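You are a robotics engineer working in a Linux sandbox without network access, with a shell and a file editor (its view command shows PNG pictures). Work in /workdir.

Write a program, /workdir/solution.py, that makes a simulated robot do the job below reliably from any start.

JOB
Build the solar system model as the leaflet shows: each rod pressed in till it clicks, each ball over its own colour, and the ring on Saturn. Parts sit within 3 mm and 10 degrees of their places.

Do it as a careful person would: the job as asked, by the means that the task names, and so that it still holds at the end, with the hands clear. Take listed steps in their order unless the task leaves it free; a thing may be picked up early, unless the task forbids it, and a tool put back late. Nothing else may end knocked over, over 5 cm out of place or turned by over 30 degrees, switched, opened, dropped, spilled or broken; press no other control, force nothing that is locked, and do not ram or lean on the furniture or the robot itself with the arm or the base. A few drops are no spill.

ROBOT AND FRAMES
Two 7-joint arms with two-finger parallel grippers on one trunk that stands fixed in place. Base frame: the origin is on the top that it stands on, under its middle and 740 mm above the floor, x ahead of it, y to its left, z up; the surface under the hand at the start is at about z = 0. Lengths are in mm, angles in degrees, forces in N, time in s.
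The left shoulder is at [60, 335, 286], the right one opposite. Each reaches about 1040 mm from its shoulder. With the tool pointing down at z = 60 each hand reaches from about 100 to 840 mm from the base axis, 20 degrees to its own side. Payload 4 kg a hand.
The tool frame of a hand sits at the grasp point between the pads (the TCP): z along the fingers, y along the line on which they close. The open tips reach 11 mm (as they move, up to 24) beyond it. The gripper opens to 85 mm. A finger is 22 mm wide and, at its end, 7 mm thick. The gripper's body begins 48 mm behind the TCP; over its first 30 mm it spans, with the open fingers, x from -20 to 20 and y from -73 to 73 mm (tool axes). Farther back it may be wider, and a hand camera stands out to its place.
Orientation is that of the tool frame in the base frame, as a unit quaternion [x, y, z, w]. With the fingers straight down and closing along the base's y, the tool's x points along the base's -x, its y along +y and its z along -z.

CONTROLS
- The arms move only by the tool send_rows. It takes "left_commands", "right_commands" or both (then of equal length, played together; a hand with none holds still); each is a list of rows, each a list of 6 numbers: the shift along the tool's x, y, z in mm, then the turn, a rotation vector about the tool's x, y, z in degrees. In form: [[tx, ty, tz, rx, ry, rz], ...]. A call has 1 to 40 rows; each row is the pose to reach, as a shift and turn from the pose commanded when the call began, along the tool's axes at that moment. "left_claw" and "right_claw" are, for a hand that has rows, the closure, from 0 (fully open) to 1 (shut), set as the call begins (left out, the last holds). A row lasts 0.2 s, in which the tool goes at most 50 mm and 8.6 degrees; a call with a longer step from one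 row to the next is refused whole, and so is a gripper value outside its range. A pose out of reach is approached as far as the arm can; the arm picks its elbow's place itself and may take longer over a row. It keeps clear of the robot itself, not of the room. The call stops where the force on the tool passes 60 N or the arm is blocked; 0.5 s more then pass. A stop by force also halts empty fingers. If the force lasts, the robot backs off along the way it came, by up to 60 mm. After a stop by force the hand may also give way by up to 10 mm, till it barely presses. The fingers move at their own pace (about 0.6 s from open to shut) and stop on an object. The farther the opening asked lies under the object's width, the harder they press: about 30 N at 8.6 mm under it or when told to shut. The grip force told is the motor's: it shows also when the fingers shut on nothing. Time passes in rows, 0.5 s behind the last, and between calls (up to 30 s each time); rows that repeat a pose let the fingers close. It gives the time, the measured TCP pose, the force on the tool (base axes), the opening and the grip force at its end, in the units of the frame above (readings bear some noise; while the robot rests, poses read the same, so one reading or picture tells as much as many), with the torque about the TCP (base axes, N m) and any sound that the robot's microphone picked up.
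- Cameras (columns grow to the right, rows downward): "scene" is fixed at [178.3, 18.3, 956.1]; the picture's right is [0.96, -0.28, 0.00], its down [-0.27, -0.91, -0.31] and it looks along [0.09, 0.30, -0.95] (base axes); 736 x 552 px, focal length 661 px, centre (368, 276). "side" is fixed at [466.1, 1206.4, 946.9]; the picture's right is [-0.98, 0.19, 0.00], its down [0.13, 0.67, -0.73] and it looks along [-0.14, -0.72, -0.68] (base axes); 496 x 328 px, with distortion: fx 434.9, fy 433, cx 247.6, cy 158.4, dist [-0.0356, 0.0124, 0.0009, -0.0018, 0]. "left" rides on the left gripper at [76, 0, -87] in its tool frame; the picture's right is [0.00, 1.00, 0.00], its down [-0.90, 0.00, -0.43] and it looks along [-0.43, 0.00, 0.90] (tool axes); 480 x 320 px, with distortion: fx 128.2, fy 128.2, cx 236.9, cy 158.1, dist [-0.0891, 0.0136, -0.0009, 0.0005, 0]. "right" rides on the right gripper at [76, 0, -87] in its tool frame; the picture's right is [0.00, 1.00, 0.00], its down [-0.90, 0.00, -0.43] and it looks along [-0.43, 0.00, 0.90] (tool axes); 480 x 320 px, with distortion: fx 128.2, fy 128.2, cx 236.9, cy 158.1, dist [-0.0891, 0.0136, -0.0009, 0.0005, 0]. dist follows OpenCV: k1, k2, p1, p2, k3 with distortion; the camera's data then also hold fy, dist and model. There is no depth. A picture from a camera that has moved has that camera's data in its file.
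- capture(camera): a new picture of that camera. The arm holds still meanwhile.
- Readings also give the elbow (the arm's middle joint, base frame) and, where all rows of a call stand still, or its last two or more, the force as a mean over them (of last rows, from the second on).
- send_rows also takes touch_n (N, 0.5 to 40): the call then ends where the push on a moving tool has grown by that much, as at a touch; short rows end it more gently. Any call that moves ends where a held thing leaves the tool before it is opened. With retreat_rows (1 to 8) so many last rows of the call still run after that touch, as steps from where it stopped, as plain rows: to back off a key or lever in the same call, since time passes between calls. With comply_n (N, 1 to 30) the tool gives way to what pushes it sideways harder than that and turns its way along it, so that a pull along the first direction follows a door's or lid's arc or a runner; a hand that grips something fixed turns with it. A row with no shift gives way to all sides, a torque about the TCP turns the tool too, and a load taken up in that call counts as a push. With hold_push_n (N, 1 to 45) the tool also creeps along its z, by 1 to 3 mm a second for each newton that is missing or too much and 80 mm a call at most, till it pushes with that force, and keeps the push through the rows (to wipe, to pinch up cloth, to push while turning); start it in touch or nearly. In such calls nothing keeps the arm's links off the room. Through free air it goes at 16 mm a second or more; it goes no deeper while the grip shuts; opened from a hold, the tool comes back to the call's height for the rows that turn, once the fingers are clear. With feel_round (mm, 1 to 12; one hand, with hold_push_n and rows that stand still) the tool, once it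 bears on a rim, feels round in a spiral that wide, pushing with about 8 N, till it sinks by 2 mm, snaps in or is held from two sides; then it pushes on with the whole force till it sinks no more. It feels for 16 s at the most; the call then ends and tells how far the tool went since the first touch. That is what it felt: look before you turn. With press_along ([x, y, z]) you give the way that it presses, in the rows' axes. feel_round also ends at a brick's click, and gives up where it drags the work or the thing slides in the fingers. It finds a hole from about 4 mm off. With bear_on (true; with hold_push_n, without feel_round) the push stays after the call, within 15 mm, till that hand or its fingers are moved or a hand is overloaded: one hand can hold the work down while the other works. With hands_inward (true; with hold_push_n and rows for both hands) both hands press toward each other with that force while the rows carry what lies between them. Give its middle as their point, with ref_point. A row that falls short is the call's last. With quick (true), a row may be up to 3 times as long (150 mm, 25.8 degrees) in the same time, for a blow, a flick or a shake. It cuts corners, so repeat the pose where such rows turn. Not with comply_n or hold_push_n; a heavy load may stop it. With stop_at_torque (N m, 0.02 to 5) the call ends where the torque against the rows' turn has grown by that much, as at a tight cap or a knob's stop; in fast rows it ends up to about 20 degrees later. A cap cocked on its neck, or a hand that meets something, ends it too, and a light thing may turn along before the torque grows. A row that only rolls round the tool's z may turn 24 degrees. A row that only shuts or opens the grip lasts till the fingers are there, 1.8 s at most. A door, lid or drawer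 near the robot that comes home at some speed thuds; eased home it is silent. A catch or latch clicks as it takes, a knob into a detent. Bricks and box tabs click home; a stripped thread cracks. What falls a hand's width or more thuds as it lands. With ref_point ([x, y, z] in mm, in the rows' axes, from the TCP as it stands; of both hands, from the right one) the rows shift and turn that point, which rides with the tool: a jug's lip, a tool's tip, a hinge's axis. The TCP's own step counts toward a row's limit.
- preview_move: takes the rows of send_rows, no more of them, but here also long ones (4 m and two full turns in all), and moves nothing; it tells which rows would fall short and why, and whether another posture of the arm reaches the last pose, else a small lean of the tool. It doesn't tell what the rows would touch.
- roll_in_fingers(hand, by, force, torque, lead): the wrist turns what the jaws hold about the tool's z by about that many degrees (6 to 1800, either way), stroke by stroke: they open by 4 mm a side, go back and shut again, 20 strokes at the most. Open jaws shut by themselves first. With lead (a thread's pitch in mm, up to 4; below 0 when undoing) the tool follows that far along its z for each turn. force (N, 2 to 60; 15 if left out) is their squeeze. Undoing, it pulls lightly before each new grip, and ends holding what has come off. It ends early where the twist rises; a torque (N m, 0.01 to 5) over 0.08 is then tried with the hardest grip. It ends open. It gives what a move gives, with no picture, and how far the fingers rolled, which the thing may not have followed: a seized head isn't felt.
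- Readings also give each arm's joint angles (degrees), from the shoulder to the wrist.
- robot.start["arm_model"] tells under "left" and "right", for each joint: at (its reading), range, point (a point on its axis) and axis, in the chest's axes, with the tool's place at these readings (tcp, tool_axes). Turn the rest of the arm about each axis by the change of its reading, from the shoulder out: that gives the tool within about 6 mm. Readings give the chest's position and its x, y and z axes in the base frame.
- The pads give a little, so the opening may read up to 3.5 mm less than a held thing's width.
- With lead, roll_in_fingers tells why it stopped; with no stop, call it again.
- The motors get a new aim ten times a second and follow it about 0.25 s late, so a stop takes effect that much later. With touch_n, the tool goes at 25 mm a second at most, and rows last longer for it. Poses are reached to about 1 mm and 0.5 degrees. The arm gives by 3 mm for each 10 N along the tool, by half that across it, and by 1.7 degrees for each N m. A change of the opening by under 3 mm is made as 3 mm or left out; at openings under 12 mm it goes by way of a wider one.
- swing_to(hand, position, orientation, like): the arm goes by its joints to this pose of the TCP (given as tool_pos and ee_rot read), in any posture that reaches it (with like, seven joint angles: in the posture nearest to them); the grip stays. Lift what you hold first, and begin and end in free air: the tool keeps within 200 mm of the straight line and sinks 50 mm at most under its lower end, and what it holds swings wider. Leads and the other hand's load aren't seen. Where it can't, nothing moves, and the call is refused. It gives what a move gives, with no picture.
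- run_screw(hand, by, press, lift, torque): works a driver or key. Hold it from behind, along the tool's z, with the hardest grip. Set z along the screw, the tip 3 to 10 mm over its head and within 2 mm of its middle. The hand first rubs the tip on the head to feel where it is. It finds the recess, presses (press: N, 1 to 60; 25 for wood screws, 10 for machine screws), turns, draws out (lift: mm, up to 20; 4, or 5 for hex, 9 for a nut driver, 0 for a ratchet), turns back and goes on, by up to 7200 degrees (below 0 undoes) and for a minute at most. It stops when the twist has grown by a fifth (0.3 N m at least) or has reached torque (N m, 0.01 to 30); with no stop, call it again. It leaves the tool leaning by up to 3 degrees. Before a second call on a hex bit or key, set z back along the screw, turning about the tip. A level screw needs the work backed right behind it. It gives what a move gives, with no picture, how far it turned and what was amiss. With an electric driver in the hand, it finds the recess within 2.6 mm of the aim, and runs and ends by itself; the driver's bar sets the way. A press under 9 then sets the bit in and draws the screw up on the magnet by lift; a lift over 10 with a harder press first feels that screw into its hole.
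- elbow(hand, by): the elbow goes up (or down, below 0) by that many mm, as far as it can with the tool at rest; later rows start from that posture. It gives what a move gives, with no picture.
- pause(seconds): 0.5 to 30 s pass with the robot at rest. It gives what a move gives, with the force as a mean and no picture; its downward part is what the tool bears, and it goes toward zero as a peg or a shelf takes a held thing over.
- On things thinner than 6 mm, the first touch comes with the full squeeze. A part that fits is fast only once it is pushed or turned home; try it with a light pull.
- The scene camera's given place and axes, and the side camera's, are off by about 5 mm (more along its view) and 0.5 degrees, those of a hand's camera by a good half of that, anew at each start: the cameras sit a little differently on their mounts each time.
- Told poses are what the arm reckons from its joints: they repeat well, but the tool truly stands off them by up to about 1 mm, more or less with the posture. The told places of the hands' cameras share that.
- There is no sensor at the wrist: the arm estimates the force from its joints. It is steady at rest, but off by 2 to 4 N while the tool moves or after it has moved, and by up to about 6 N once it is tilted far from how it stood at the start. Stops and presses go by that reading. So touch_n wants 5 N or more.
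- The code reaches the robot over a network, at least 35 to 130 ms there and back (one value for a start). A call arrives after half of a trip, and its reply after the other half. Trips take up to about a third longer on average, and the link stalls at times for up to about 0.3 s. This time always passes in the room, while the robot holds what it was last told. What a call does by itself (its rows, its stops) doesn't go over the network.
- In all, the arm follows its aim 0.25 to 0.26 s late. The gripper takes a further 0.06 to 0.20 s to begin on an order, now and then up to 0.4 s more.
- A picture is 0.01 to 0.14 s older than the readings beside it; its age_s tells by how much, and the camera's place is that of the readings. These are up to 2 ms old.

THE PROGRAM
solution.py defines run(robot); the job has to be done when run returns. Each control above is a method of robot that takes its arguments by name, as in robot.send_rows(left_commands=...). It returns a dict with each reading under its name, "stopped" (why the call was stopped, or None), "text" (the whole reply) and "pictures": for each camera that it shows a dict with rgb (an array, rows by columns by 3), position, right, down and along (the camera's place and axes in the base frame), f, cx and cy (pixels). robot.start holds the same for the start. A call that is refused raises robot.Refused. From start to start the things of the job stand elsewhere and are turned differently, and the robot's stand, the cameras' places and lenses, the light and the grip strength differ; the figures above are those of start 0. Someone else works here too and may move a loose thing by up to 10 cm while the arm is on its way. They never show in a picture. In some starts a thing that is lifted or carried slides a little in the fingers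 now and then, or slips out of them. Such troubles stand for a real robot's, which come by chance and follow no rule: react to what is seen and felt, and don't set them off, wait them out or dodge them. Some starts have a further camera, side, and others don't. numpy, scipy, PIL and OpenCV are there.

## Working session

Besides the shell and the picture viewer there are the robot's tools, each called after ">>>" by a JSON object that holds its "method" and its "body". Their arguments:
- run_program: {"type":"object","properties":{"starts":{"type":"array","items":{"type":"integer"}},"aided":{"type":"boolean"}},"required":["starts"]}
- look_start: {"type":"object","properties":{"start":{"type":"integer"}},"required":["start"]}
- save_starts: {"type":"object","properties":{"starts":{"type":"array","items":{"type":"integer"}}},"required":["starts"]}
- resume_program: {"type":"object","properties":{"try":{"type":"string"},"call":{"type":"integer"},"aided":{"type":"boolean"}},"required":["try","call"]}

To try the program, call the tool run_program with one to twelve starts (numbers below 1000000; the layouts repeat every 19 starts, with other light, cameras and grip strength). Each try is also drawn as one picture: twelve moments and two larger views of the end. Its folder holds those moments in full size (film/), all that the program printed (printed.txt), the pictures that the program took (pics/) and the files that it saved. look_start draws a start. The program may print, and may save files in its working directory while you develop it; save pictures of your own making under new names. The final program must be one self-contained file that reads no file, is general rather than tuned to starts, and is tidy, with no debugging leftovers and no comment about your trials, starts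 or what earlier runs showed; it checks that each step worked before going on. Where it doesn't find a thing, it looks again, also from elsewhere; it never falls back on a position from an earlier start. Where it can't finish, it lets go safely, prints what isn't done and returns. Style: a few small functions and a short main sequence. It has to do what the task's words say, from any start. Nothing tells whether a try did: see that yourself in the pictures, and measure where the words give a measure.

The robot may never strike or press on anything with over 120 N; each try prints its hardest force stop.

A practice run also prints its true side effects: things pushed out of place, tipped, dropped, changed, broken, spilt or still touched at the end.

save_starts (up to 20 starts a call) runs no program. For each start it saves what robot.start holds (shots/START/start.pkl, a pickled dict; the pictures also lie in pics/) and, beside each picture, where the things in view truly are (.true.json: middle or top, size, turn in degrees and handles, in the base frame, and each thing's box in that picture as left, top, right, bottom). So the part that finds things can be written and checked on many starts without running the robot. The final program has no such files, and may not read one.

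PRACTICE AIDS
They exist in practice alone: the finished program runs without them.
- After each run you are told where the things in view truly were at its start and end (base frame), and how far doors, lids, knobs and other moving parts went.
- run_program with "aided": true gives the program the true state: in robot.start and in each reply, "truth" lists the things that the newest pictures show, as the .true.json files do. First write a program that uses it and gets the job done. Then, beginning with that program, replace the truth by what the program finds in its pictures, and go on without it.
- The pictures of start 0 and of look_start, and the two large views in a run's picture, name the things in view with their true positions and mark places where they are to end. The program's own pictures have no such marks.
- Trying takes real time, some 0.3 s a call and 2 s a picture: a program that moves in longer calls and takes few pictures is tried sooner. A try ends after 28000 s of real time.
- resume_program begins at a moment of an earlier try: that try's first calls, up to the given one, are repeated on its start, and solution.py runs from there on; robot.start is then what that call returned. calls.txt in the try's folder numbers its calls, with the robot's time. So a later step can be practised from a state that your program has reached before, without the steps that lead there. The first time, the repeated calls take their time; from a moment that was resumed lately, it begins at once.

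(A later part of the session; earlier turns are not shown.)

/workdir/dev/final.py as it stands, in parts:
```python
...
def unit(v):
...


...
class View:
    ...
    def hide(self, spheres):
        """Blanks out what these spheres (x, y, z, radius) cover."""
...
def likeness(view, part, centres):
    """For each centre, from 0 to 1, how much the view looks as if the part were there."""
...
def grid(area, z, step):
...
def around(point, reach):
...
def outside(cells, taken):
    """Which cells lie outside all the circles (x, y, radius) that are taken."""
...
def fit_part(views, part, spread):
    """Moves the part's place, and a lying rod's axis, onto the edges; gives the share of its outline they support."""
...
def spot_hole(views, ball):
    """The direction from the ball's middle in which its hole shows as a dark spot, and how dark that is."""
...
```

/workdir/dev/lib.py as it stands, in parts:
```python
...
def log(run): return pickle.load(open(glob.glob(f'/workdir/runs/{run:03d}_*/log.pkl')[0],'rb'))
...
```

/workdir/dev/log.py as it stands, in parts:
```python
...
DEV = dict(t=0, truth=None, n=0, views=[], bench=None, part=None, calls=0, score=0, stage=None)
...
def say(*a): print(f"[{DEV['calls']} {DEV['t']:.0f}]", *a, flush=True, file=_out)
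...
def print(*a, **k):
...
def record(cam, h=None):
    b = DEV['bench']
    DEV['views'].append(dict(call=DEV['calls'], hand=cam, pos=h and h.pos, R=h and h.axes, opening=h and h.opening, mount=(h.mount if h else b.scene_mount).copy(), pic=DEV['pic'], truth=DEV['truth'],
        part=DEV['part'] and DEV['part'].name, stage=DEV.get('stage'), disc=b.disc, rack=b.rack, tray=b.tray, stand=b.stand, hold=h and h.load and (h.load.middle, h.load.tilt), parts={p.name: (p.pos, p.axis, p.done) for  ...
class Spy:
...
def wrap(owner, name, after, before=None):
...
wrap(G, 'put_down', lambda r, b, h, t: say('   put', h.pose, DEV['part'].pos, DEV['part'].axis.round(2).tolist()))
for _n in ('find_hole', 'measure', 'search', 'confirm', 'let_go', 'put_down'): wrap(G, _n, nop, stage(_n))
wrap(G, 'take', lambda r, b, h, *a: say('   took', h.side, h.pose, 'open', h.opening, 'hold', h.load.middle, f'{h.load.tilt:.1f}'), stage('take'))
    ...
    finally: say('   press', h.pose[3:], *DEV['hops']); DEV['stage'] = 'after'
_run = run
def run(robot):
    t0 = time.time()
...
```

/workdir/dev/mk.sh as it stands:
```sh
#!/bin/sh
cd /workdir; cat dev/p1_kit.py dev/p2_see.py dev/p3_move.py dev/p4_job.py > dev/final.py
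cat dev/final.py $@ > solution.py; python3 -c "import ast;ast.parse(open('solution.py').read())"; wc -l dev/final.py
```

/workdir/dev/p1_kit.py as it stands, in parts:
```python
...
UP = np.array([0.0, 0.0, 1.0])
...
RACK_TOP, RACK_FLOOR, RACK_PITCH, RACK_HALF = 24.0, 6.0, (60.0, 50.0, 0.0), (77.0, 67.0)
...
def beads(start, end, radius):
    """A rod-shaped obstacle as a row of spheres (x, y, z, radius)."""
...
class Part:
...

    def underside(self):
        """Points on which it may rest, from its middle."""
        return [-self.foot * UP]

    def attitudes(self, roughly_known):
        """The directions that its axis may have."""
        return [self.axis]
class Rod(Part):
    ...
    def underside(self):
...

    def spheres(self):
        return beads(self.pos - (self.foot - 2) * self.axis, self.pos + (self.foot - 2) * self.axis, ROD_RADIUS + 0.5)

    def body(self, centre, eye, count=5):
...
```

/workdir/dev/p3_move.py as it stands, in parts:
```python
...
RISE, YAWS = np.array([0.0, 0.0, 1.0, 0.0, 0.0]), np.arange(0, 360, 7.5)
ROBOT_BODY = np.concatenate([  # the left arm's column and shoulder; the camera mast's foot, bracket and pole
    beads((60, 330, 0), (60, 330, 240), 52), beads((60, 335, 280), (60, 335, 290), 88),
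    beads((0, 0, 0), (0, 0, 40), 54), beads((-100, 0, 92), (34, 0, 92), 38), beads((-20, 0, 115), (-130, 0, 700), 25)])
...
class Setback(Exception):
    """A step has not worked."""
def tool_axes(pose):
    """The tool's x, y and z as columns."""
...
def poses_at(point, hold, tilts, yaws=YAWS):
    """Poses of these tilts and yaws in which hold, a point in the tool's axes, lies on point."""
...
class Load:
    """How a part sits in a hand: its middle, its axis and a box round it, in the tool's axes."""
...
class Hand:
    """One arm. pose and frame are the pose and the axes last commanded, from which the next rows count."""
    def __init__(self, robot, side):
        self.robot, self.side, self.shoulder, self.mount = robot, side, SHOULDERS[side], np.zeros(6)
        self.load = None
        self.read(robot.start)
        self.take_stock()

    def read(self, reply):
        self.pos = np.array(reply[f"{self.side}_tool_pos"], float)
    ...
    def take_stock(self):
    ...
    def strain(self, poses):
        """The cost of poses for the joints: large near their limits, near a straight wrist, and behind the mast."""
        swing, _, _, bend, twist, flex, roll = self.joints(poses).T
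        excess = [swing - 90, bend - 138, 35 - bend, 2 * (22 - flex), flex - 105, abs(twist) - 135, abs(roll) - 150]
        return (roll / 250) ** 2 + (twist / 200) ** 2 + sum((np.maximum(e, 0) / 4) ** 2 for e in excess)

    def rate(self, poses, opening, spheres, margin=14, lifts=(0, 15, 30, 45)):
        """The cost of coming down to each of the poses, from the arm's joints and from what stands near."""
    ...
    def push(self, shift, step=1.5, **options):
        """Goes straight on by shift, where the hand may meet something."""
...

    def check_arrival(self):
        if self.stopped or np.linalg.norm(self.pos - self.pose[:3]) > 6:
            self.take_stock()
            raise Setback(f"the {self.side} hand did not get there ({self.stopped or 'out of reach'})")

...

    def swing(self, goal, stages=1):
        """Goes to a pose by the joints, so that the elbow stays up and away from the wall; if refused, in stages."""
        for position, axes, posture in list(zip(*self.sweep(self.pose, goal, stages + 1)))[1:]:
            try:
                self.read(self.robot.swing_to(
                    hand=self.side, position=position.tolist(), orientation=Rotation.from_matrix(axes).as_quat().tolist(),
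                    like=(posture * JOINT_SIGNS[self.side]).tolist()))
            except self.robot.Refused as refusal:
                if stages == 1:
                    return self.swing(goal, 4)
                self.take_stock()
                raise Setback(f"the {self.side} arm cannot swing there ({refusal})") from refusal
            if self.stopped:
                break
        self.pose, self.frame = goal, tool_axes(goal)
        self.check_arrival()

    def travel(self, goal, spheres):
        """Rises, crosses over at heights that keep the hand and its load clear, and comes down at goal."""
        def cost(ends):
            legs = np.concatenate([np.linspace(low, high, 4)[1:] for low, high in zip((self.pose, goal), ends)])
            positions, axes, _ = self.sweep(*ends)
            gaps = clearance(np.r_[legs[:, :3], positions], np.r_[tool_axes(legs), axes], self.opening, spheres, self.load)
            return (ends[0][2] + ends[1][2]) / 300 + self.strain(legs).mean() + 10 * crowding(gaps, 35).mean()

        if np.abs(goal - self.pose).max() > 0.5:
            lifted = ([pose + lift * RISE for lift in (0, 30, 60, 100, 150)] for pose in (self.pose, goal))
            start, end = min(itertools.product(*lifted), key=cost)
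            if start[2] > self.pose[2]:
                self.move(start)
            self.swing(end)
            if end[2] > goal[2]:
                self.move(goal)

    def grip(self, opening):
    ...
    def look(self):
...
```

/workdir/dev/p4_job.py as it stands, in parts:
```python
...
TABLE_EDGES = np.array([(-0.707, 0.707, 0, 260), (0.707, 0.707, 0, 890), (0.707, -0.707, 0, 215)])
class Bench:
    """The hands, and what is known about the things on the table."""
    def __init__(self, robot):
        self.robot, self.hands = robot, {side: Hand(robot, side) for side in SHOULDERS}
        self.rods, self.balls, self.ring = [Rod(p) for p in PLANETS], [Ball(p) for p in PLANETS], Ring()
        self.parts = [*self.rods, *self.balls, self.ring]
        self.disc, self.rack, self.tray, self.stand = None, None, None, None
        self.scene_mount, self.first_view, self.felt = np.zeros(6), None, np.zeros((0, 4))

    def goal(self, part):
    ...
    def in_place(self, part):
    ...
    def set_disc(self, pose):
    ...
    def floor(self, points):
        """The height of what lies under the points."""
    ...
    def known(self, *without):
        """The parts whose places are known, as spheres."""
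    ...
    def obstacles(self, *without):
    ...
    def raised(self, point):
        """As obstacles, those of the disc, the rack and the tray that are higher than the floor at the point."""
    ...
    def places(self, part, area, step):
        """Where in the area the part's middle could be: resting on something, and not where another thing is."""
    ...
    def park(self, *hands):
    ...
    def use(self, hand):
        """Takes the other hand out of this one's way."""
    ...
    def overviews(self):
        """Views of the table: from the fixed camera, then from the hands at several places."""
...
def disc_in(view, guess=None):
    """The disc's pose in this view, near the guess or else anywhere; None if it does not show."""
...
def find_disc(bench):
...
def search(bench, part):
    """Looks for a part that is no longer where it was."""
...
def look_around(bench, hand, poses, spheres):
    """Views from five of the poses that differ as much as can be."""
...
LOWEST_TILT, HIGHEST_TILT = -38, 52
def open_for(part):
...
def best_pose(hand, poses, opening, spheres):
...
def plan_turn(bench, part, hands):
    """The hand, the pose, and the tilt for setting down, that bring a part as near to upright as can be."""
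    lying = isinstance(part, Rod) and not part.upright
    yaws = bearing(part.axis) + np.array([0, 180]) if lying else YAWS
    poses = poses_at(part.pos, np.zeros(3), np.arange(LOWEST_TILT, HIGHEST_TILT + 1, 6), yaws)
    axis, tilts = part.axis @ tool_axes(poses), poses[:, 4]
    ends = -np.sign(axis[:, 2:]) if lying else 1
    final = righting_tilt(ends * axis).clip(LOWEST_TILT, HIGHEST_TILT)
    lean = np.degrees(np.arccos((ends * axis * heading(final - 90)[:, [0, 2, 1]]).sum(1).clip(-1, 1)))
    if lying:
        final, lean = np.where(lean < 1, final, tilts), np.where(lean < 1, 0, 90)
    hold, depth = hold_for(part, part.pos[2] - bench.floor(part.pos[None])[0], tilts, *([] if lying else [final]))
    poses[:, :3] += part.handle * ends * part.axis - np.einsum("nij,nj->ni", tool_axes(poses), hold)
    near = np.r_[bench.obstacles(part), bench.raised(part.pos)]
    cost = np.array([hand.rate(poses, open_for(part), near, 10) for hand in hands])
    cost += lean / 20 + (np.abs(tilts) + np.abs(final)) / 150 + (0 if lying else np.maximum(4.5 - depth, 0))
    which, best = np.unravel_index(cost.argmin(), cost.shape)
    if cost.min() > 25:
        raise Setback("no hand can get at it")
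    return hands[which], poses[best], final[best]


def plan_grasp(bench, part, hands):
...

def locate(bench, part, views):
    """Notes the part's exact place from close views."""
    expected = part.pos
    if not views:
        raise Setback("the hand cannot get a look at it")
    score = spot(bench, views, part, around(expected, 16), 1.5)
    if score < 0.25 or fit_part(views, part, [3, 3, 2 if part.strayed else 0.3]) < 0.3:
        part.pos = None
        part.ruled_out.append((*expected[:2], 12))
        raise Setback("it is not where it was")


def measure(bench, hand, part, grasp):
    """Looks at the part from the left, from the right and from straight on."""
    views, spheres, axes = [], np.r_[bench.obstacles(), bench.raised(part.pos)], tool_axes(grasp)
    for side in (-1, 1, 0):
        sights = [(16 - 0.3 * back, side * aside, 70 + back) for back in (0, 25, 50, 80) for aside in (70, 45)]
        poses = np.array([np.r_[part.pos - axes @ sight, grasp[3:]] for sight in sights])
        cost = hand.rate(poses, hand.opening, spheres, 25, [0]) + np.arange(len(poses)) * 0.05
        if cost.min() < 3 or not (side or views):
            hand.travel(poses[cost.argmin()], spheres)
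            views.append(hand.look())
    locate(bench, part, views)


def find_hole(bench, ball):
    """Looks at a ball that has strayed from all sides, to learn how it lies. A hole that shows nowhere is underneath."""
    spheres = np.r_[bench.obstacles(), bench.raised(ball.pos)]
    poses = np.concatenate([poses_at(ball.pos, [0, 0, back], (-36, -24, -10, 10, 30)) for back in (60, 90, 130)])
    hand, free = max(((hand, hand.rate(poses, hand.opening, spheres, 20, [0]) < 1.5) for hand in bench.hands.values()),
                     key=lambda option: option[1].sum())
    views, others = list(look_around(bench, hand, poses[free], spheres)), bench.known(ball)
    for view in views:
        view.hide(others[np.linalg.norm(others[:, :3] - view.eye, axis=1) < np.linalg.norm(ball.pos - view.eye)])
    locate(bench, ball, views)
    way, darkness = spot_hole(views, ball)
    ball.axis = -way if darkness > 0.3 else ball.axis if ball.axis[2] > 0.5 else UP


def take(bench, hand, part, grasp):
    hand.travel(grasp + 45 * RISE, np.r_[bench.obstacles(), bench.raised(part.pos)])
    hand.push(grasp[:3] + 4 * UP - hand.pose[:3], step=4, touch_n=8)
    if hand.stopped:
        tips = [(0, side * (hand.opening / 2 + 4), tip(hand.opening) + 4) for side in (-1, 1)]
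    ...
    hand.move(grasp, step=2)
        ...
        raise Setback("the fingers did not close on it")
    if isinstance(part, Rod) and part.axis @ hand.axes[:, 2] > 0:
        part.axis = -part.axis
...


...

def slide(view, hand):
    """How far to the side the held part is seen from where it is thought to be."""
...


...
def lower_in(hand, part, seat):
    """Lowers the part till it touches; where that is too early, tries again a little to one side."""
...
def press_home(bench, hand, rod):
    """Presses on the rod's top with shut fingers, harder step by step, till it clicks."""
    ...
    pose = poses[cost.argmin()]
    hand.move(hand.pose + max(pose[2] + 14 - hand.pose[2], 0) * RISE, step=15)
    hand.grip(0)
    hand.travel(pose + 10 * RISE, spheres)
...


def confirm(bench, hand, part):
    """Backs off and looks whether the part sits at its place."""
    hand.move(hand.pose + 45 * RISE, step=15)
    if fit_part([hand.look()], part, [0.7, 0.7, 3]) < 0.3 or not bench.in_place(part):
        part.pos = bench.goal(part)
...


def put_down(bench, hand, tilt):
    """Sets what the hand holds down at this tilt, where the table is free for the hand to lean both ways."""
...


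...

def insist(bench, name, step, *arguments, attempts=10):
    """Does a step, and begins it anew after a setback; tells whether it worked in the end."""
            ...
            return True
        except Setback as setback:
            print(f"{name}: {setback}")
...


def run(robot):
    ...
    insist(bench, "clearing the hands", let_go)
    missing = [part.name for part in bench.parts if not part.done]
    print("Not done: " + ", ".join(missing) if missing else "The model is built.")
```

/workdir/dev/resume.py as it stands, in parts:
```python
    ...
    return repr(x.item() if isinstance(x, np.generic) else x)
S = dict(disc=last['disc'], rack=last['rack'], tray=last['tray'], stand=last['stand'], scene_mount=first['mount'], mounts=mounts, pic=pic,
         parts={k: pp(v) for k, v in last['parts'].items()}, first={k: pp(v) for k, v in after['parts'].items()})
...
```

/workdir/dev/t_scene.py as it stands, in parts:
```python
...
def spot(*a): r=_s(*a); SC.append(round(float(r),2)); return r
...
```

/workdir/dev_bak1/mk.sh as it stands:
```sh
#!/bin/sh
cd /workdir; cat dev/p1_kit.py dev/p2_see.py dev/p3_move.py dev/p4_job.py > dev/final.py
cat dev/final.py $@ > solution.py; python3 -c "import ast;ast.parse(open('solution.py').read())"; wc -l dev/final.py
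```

```bash
cd /workdir; cp -r dev dev_bak2; python3 - <<'E'
import re
def sub(f, a, b):
    s=open(f).read(); assert s.count(a)==1,(f,a,s.count(a)); open(f,'w').write(s.replace(a,b))
def between(f, a, b, new):
    s=open(f).read(); i=s.index(a); j=s.index(b,i); open(f,'w').write(s[:i]+new+s[j:])
P1,P3,P4='dev/p1_kit.py','dev/p3_move.py','dev/p4_job.py'
sub(P1,'''    def spheres(self):
        return np.array([[*self.pos, self.width / 2]])
''','''    def underside(self):
        return [-(self.foot if self.upright else self.radius) * UP]

    def spheres(self):
        return np.array([[*self.pos, self.width / 2]])
''')
sub(P3,'beads((60, 335, 280), (60, 335, 290), 88)','beads((60, 335, 280), (60, 335, 290), 96)')
sub(P3,'''    """One arm. pose and frame are the pose and the axes last commanded, from which the next rows count."""''',
'''    """One arm. pose and frame are the pose and the axes last commanded; barred lists poses it has failed to reach."""''')
sub(P3,'''        self.load = None
        self.read(robot.start)''','''        self.load, self.barred = None, []
        self.read(robot.start)''')
sub(P3,'''        return (roll / 250) ** 2 + (twist / 200) ** 2 + sum((np.maximum(e, 0) / 4) ** 2 for e in excess)
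''','''        cost = (roll / 250) ** 2 + (twist / 200) ** 2 + sum((np.maximum(e, 0) / 4) ** 2 for e in excess)
        for pose in self.barred:
            apart = np.linalg.norm(tool_axes(poses) - tool_axes(pose), axis=(1, 2)) / 0.6
            cost += 5 * np.exp(-apart ** 2 - (np.linalg.norm(poses[:, :3] - pose[:3], axis=1) / 80) ** 2)
        return cost
''')
between(P3,'    def check_arrival(self):','    def swing(','''    def give_up(self, pose, why):
        self.barred.append(pose)
        self.take_stock()
        raise Setback(f"the {self.side} hand did not get there ({why})")

    def check_arrival(self):
        if self.stopped or np.linalg.norm(self.pos - self.pose[:3]) > 6:
            self.give_up(self.pose, self.stopped or "out of reach")

    def move(self, point, step=30.0):
        """Goes straight to a point through free air."""
        self.push(point[:3] - self.pose[:3], step)
        self.check_arrival()

    def rise(self, height, step=10.0):
        """Goes straight up; where the arm cannot, it draws back along its fingers instead."""
        self.push(height * UP, step)
        if self.stopped or np.linalg.norm(self.pos - self.pose[:3]) > 6:
            self.take_stock()
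            self.move(self.pos - height * self.axes[:, 2], step)

''')
sub(P3,'''                self.take_stock()
                raise Setback(f"the {self.side} arm cannot swing there ({refusal})") from refusal
''','''                self.give_up(goal, refusal)
''')
sub(P3,'''                self.move(start)
''','''                self.rise(start[2] - self.pose[2], 30)
''')
sub(P4,'''        self.scene_mount, self.first_view, self.felt = np.zeros(6), None, np.zeros((0, 4))
''','''        self.scene_mount, self.first_view, self.felt, self.nests = np.zeros(6), None, np.zeros((0, 4)), []
''')
sub(P4,'''    """The hands, and what is known about the things on the table."""''','''    """The hands, and what is known about the table. felt is what fingers have met; nests are emptied rack holes."""''')
sub(P4,'''    cost += lean / 20 + (np.abs(tilts) + np.abs(final)) / 150 + (0 if lying else np.maximum(4.5 - depth, 0))
''','''    cost += lean / 20 + (np.abs(tilts) + np.abs(final)) / 150 + (0 if lying else np.maximum(4.5 - depth, 0))
    cost += [[hand.side == "right"] for hand in hands]  # only the left hand reaches the rack
''')
between(P4,'def locate(','def measure(','''def locate(bench, part, views, reach=0):
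    """Notes the part's exact place from close views, in which it is first sought within reach."""
    expected = part.pos
    if not views:
        raise Setback("the hand cannot get a look at it")
    if reach:
        part.pos = None
        spot(bench, views, part, around(expected, reach), 2.5)
    score = 0 if part.pos is None else spot(bench, views, part, around(part.pos, 16), 1.5)
    if score < 0.25 or score * fit_part(views, part, [3, 3, 1.5 if part.strayed else 0.3]) < 0.15:
        part.pos = None
        part.ruled_out.append((*expected[:2], 12))
        raise Setback("it is not where it was")


''')
between(P4,'def find_hole(','def take(','''def examine(bench, part):
    """Looks at a part that has strayed from all sides, to learn how it lies."""
    spheres = np.r_[bench.obstacles(), bench.raised(part.pos)]
    poses = np.concatenate([poses_at(part.pos, [0, 0, back], (-36, -24, -10, 10, 30)) for back in (60, 90, 130)])
    hand, free = max(((hand, hand.rate(poses, hand.opening, spheres, 25, [0]) < 1.5) for hand in bench.hands.values()),
                     key=lambda option: option[1].sum())
    views, others = list(look_around(bench, hand, poses[free], spheres)), bench.known(part)
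    for view in views:
        view.hide(others[np.linalg.norm(others[:, :3] - view.eye, axis=1) < np.linalg.norm(part.pos - view.eye)])
    locate(bench, part, views, 50)
    if isinstance(part, Ball):
        way, darkness = spot_hole(views, part)
        part.axis = -way if darkness > 0.27 else part.axis if part.axis[2] > 0.5 else UP


''')
between(P4,'    if isinstance(part, Rod) and part.axis @','def slide(','''    if isinstance(part, Rod) and not part.strayed:
        bench.nests.append(np.r_[part.pos[:2], RACK_TOP])
    if isinstance(part, Rod) and part.axis @ hand.axes[:, 2] > 0:
        part.axis = -part.axis
    hand.load = Load(part, hand.pos, hand.axes)
    part.pos, part.axis, part.strayed, part.ruled_out, bench.felt = None, UP, True, [], bench.felt[:0]
    hand.rise(30)


def plan_seat(bench, hand):
    """The pose that would set the held part in its place; None if the hand cannot."""
    load, part = hand.load, hand.load.part
    others = bench.obstacles(*(other for other in bench.parts if other.planet == part.planet))
    seat, cost = best_pose(hand, poses_at(bench.goal(part), load.middle, [load.tilt]), open_for(part), others)
    return seat if cost < 8 and abs(load.axis[1]) < 0.1 else None


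def carry(bench, hand, part):
    """Brings the held part over its place, as the hand's camera sees that; gives the pose that would seat it."""
    for _ in range(4):
        goal, seat = bench.goal(part), plan_seat(bench, hand)
        if seat is None:
            raise Setback("its place is out of reach")
        bench.use(hand).travel(seat + (part.entry + 40) * RISE, bench.obstacles())
        view = hand.look()
        disc = disc_in(view, bench.disc)
        if disc is None:
            find_disc(bench)
            continue
        bench.set_disc(disc)
        shift = bench.goal(part) - goal
        if np.linalg.norm(shift) < 5:
            return seat + np.r_[shift - (0 if isinstance(part, Rod) else slide(view, hand)), 0, 0]
    raise Setback("the disc is not in view")


''')
sub(P4,'''    hand.move(hand.pose + max(pose[2] + 14 - hand.pose[2], 0) * RISE, step=15)
''','''    hand.rise(max(pose[2] + 14 - hand.pose[2], 0), 15)
''')
sub(P4,'''    hand.move(hand.pose + 45 * RISE, step=15)
''','''    hand.rise(45, 15)
''')
between(P4,'def put_down(','def insist(','''def plan_rest(bench, hand, spot, tilt):
    """The pose for setting the held part down at this spot, and its cost, which is less where the hand can lean."""
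    spheres, opening = np.r_[bench.obstacles(), bench.raised(spot)], open_for(hand.load.part)
    poses, *leaning = (poses_at(spot, hand.load.middle, [each], YAWS[::2]) for each in (tilt, LOWEST_TILT, HIGHEST_TILT))
    cost = hand.rate(poses, opening, spheres, lifts=[0, 40])
    cost += sum(hand.rate(each, opening, spheres, lifts=[0]).clip(0, 4) for each in leaning) / 4
    return poses[cost.argmin()], cost.min() + (3 if spot[2] < RACK_TOP else 0)


def put_down(bench, hand, tilt):
    """Sets what the hand holds down at this tilt: a ball on a rack hole, where it cannot roll, else on the table."""
    load, part = hand.load, hand.load.part
    part.axis = tool_axes(np.array([0, 0, 0, 0, tilt])) @ load.axis
    spots = grid(around(bench.disc, 240), 0, 40).reshape(-1, 3)
    spots = spots[(spots @ TABLE_EDGES[:, :3].T < TABLE_EDGES[:, 3] - 60).all(1) & (bench.floor(spots) == 0)]
    spots = np.array([*spots, *(bench.nests if isinstance(part, Ball) else [])])
    spots = spots[outside(spots, bench.obstacles()[:, [0, 1, 3]] + [0, 0, 40])]
    height = -min(point[2] for point in part.underside())
    pose, cost = min((plan_rest(bench, hand, spot + height * UP, tilt) for spot in spots),
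                     key=lambda option: option[1], default=(None, np.inf))
    if cost > 11:
        raise Setback("there is no room to set it down")
    bench.use(hand).travel(pose + 25 * RISE, np.r_[bench.obstacles(), bench.raised(np.zeros(3))])
    hand.push(-14 * UP, step=4, touch_n=6)
    if not hand.stopped:
        hand.push(-20 * UP, step=1, touch_n=5)
    part.pos, part.axis = hand.pos + hand.axes @ load.middle, hand.axes @ load.axis
    part.axis = UP if part.upright else part.axis
    hand.grip(open_for(part))
    hand.rise(45)


def let_go(bench):
    """Leaves both hands empty and clear of everything."""
    for hand in bench.hands.values():
        if hand.pos[2] < 200:
            if not hand.load:
                hand.grip(hand.opening + 8)
            hand.rise(45)
        if hand.load:
            put_down(bench, hand, hand.load.tilt if LOWEST_TILT <= hand.load.tilt <= HIGHEST_TILT else hand.pose[4])
    bench.park(*bench.hands.values())


def fetch(bench, part):
    """Takes the part unless it is in its place, and gives the hand. A fallen one is turned up, if need be in goes."""
    for _ in range(6):
        if part.pos is None:
            find_disc(bench)
            search(bench, part)
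        if part.strayed and not bench.in_place(part):
            examine(bench, part)
        hand, grasp, _ = plan_grasp(bench, part, list(bench.hands.values()))
        bench.use(hand).grip(open_for(part))
        measure(bench, hand, part, grasp)
        if bench.in_place(part):
            return hand
        _, grasp, tilt = plan_grasp(bench, part, [hand])
        take(bench, hand, part, grasp)
        if plan_seat(bench, hand) is not None:
            return hand
        put_down(bench, hand, hand.load.tilt if tilt is None else tilt)
    raise Setback("it does not stay upright")


def install(bench, part):
    hand = fetch(bench, part)
    if hand.load:
        if not lower_in(hand, part, carry(bench, hand, part)):
            turned_over = LOWEST_TILT if hand.load.tilt > 7 else HIGHEST_TILT
            put_down(bench, hand, turned_over if isinstance(part, Ball) else hand.load.tilt)
            raise Setback("it does not go in")
        hand.grip(open_for(part))
        part.pos = bench.goal(part)
        if not isinstance(part, Rod):
            confirm(bench, hand, part)
    if isinstance(part, Rod):
        press_home(bench, hand, part)
    part.done = True


def review(bench):
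    """Marks the balls and the ring as not done where the fixed camera does not see them in their places."""
    find_disc(bench)
    view = next(bench.overviews())
    for part in (*bench.balls, bench.ring):
        if part.done and likeness(view, part, grid(around(part.pos, 6), part.pos[2], 1).reshape(-1, 3)).max() < 0.3:
            part.done = False


''')
between(P4,'        except Setback as setback:','    missing =','''        except (Setback, bench.robot.Refused) as setback:
            print(f"{name}: {setback}")
    return False


def build(bench):
    """Installs the parts in the leaflet's order, each once those under it are there."""
    for index, part in enumerate(bench.parts):
        if not part.done and all(other.done for other in bench.parts[:index] if other.planet == part.planet):
            if not insist(bench, part.name, install, part):
                insist(bench, part.name, let_go)


def run(robot):
    bench = Bench(robot)
    if insist(bench, "getting ready", get_ready):
        build(bench)
        insist(bench, "looking it over", review, attempts=2)
        build(bench)
    insist(bench, "clearing the hands", let_go)
''')
s=open('dev/log.py').read()
s=s.replace("'find_hole', 'measure'","'examine', 'measure'").replace("scene_mount=b.scene_mount.copy()))","scene_mount=b.scene_mount.copy(), nests=list(b.nests)))")
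s=s.replace("_run = run\n","wrap(G, 'review', lambda r, b: say('review', [p.name for p in b.parts if not p.done]), lambda b: DEV.update(stage='review'))\nwrap(G, 'likeness', lambda r, v, p, c: DEV['stage'] == 'review' and say('   like', p.name, f'{r.max():.2f}'))\n_run = run\n")
open('dev/log.py','w').write(s)
E
sed -i 's/S = dict(disc/S = dict(nests=last.get("nests", []), disc/; s/    DEV\[.calls.\] = 0/    b.nests = [np.array(n) for n in S["nests"]]/' dev/resume.py
sh dev/mk.sh dev/log.py; (python3 dev/t_scene.py 0 1 2 3 4 5 6 7 8 9 > tmp/a.txt & python3 dev/t_scene.py 10 11 12 13 14 15 16 17 18 > tmp/b.txt; wait); cut -c1-220 tmp/a.txt tmp/b.txt
```

```text
1197 dev/final.py
0 [11.9  2.5] rack [ 0.6 -1.9] tray [-0.4 -0.5] 135.0 313.5 [0.4, 0.64, 0.65, 0.95, 0.93, 0.94, 0.86, 0.83, 0.84, 0.6, 0.77, 0.88, 0.95] 15.5 3.9
1 [-13.  -8.] rack [-2.   1.1] tray [ 2.  -2.5] 135.0 315.0 [0.4, 0.74, 0.57, 0.95, 0.96, 0.95, 0.86, 0.87, 0.9, 0.59, 0.8, 0.91, 0.91] 16.9 4.3
2 [-1.1 -0.4] rack [1.1 3.5] tray [-2.4  2.4] 135.0 315.0 [0.4, 0.78, 0.54, 0.92, 0.93, 0.92, 0.82, 0.79, 0.79, 0.59, 0.84, 0.74, 0.89] 15.0 4.8
3 [-0.8  9.7] rack [-1.7  3.4] tray [-2.7 -2.7] 136.5 315.0 [0.4, 0.77, 0.55, 0.92, 0.92, 0.91, 0.76, 0.83, 0.83, 0.56, 0.84, 0.91, 0.82] 16.5 4.6
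4 [-2.3 -0.7] rack [-0.2 -1.2] tray [1.3 0.2] 135.0 315.0 [0.4, 0.83, 0.58, 0.93, 0.98, 0.95, 0.81, 0.83, 0.88, 0.64, 0.9, 0.91, 0.95] 16.1 4.9
5 [-7.8  3.2] rack [ 0.3 -0.1] tray [-0.7  1.3] 135.0 315.0 [0.4, 0.81, 0.56, 0.96, 0.96, 0.95, 0.79, 0.72, 0.87, 0.61, 0.79, 0.93, 0.93] 17.2 5.0
6 [-2.8 12.3] rack [-2.2 -4.2] tray [-0.7  2.2] 135.0 315.0 [0.4, 0.49, 0.51, 0.89, 0.93, 0.85, 0.8, 0.73, 0.83, 0.43, 0.68, 0.88, 0.89] 18.4 5.8
7 [ 7.9 -1. ] rack [-0.4 -0.9] tray [1.1 0.5] 135.0 313.5 [0.4, 0.85, 0.56, 0.94, 0.97, 0.97, 0.83, 0.87, 0.89, 0.54, 0.85, 0.92, 0.94] 20.0 6.0
8 [-2.   5.7] rack [-0.5 -2.6] tray [ 3.5 -1.2] 135.0 315.0 [0.4, 0.84, 0.61, 0.95, 0.97, 0.95, 0.79, 0.84, 0.87, 0.68, 0.89, 0.94, 0.85] 19.4 6.0
9 [-4.3 -8.2] rack [ 1.8 -1.2] tray [-1.7  2.7] 135.0 315.0 [0.4, 0.74, 0.57, 0.98, 0.98, 0.96, 0.79, 0.91, 0.87, 0.55, 0.84, 0.93, 0.92] 18.2 5.4
10 [-11.7  -3.1] rack [-3.3  1.2] tray [ 3.2 -2.4] 135.0 315.0 [0.4, 0.75, 0.55, 0.91, 0.9, 0.94, 0.82, 0.75, 0.83, 0.65, 0.84, 0.87, 0.93] 15.7 4.1
11 [ 7.  -1.5] rack [0.5 2.1] tray [-0.5  1. ] 135.0 315.0 [0.4, 0.79, 0.58, 0.94, 0.98, 0.94, 0.81, 0.79, 0.89, 0.62, 0.85, 0.91, 0.94] 15.3 4.8
12 [-2.1  2. ] rack [-5.4  1.1] tray [ 1.1 -2.5] 135.0 315.0 [0.4, 0.8, 0.57, 0.94, 0.95, 0.93, 0.81, 0.85, 0.88, 0.61, 0.83, 0.88, 0.95] 17.0 5.1
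13 [-4.8 -7.3] rack [-0.2 -2.1] tray [ 1.3 -0.7] 135.0 315.0 [0.4, 0.74, 0.55, 0.94, 0.94, 0.93, 0.81, 0.76, 0.85, 0.5, 0.86, 0.88, 0.95] 16.5 3.5
14 [ 3.1 -0. ] rack [-0.6  0.6] tray [0.9 2. ] 135.0 315.0 [0.4, 0.79, 0.59, 0.95, 0.95, 0.92, 0.82, 0.86, 0.88, 0.72, 0.86, 0.89, 0.95] 19.1 4.4
15 [-12.2  -1.1] rack [-0.3  4.2] tray [1.2 0.6] 135.0 315.0 [0.4, 0.78, 0.57, 0.96, 0.96, 0.95, 0.9, 0.83, 0.86, 0.6, 0.8, 0.93, 0.96] 18.2 5.6
16 [5.3 1.9] rack [2.2 1.2] tray [1.2 2.6] 135.0 315.0 [0.4, 0.82, 0.64, 0.92, 0.97, 0.91, 0.78, 0.74, 0.91, 0.62, 0.82, 0.92, 0.93] 19.2 4.7
17 [1.3 4.7] rack [-1.3 -1.6] tray [ 2.7 -2.7] 135.0 315.0 [0.4, 0.57, 0.54, 0.92, 0.89, 0.85, 0.84, 0.72, 0.8, 0.57, 0.79, 0.77, 0.9] 19.0 5.5
18 [1.2 0.7] rack [-3.7 -5.1] tray [0.3 1.3] 135.0 315.0 [0.4, 0.82, 0.55, 0.94, 0.97, 0.92, 0.82, 0.87, 0.87, 0.53, 0.77, 0.91, 0.94] 19.5 6.3
```

```bash
cd /workdir; cat > dev/x_slip.py <<'E'

DROPS = {'white rod of uranus': .3, 'grey rod of earth': .8, 'black rod of jupiter': .55, 'neptune ball': .6, 'mercury ball': .85, 'saturn ball': .5, 'ring': .5}
_carry = carry
def carry(bench, hand, part):
    if part.name in DROPS:
        frac = DROPS.pop(part.name)
        start, goal = hand.pos + hand.axes @ hand.load.middle, bench.goal(part)
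        at = start + frac * (goal - start); at[2] = max(start[2], goal[2] + part.entry) + 15
        way = unit((goal - start) * [1, 1, 0])
        pose = best_pose(hand, poses_at(at - 20 * way, hand.load.middle, [hand.load.tilt]), 60, bench.obstacles())[0]
        hand.travel(pose, bench.obstacles())
        hand.load = None
        hand.push(30 * way, step=8, **{f'{hand.side}_claw': max(0.0, 1 - open_for(part) / 85)})
        say('DROP', part.name, at)
        raise Setback('practice drop')
    return _carry(bench, hand, part)
E
sh dev/mk.sh dev/log.py dev/x_slip.py
```

```text
1197 dev/final.py
```

>>> {"method": "run_program", "body": {"starts": [9], "aided": true}}

```text
start 9: the program ran to its end; ended at 3817 s after 1969 calls; force stops 0; side effects: none; picture: runs/020_start9/film.png
truly, at the start (base frame, mm): orbit disc middle [325.0, 307.0, 12.0], turned -128.0 degrees; sun ball middle [217.0, 139.0, 39.0], turned -135.0 degrees; mercury ball middle [140.0, 143.0, 23.0], turned -120.0 degrees; venus ball middle [20.0, 169.0, 25.0], turned -135.0 degrees; earth ball middle [166.0, 88.0, 26.0], turned -135.0 degrees; mars ball middle [123.0, 243.0, 24.0], turned -157.0 degrees; jupiter ball middle [115.0, 37.0, 35.0], turned -135.0 degrees; saturn ball middle [55.0, 98.0, 30.0], turned -135.0 degrees; uranus ball middle [157.0, 199.0, 28.0], turned -135.0 degrees; neptune ball middle [46.0, 209.0, 28.0], turned -135.0 degrees; planet ring middle [562.0, 435.0, 17.0], turned 135.0 degrees; long rod middle [460.0, 467.0, 57.0], turned 135.0 degrees; medium rod middle [417.0, 509.0, 46.0], turned 135.0 degrees; medium rod middle [453.0, 544.0, 46.0], turned 135.0 degrees; medium rod middle [488.0, 580.0, 46.0], turned 135.0 degrees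; short rod middle [375.0, 552.0, 35.0], turned 135.0 degrees
truly, at the end (base frame, mm): orbit disc middle [474.0, 298.0, 12.0], turned -1.0 degrees; sun ball middle [474.0, 299.0, 118.0], turned 127.0 degrees; mercury ball middle [451.0, 244.0, 87.0], turned -46.0 degrees; venus ball middle [533.0, 326.0, 86.0], turned 75.0 degrees; earth ball middle [415.0, 340.0, 86.0], turned 85.0 degrees; mars ball middle [536.0, 248.0, 64.0], turned 56.0 degrees; jupiter ball middle [481.0, 386.0, 114.0], turned -120.0 degrees; saturn ball middle [384.0, 266.0, 109.0], turned 13.0 degrees; uranus ball middle [505.0, 200.0, 64.0], turned 76.0 degrees; neptune ball middle [585.0, 290.0, 64.0], turned 172.0 degrees; planet ring middle [733.0, 703.0, 3.0], turned 9.0 degrees; long rod middle [383.0, 266.0, 60.0], turned -98.0 degrees; medium rod middle [415.0, 340.0, 49.0], turned -42.0 degrees; medium rod middle [533.0, 325.0, 49.0], turned 157.0 degrees; medium rod middle [452.0, 245.0, 49.0], turned -172.0 degrees; short rod middle [585.0, 289.0, 38.0], turned -128.0 degrees
white rod of uranus: practice drop
grey rod of earth: practice drop
black rod of jupiter: practice drop
neptune ball: the left hand did not get there (it found no way there; nothing moved)
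mercury ball: practice drop
saturn ball: practice drop
saturn ball: it does not go in
saturn ball: it does not go in
saturn ball: it does not go in
saturn ball: it does not go in
jupiter ball: the disc is not in view
jupiter ball: the disc is not in view
jupiter ball: the disc is not in view
jupiter ball: the disc is not in view
jupiter ball: the disc is not in view
jupiter ball: the disc is not in view
jupiter ball: the disc is not in view
jupiter ball: the disc is not in view
jupiter ball: the disc is not in view
ring: it is not where it was
ring: the hand cannot get a look at it
ring: the hand cannot get a look at it
ring: the hand cannot get a look at it
ring: the hand cannot get a look at it
ring: the hand cannot get a look at it
ring: the hand cannot get a look at it
ring: the hand cannot get a look at it
ring: the hand cannot get a look at it
ring: the hand cannot get a look at it
ring: the hand cannot get a look at it
ring: the hand cannot get a look at it
ring: the hand cannot get a look at it
ring: the hand cannot get a look at it
ring: the hand cannot get a look at it
ring: the hand cannot get a look at it
ring: the hand cannot get a look at it
ring: the hand cannot get a look at it
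ring: the hand cannot get a look at it
ring: the hand cannot get a look at it
Not done: ring
end 3585 s real, cpu 272
```

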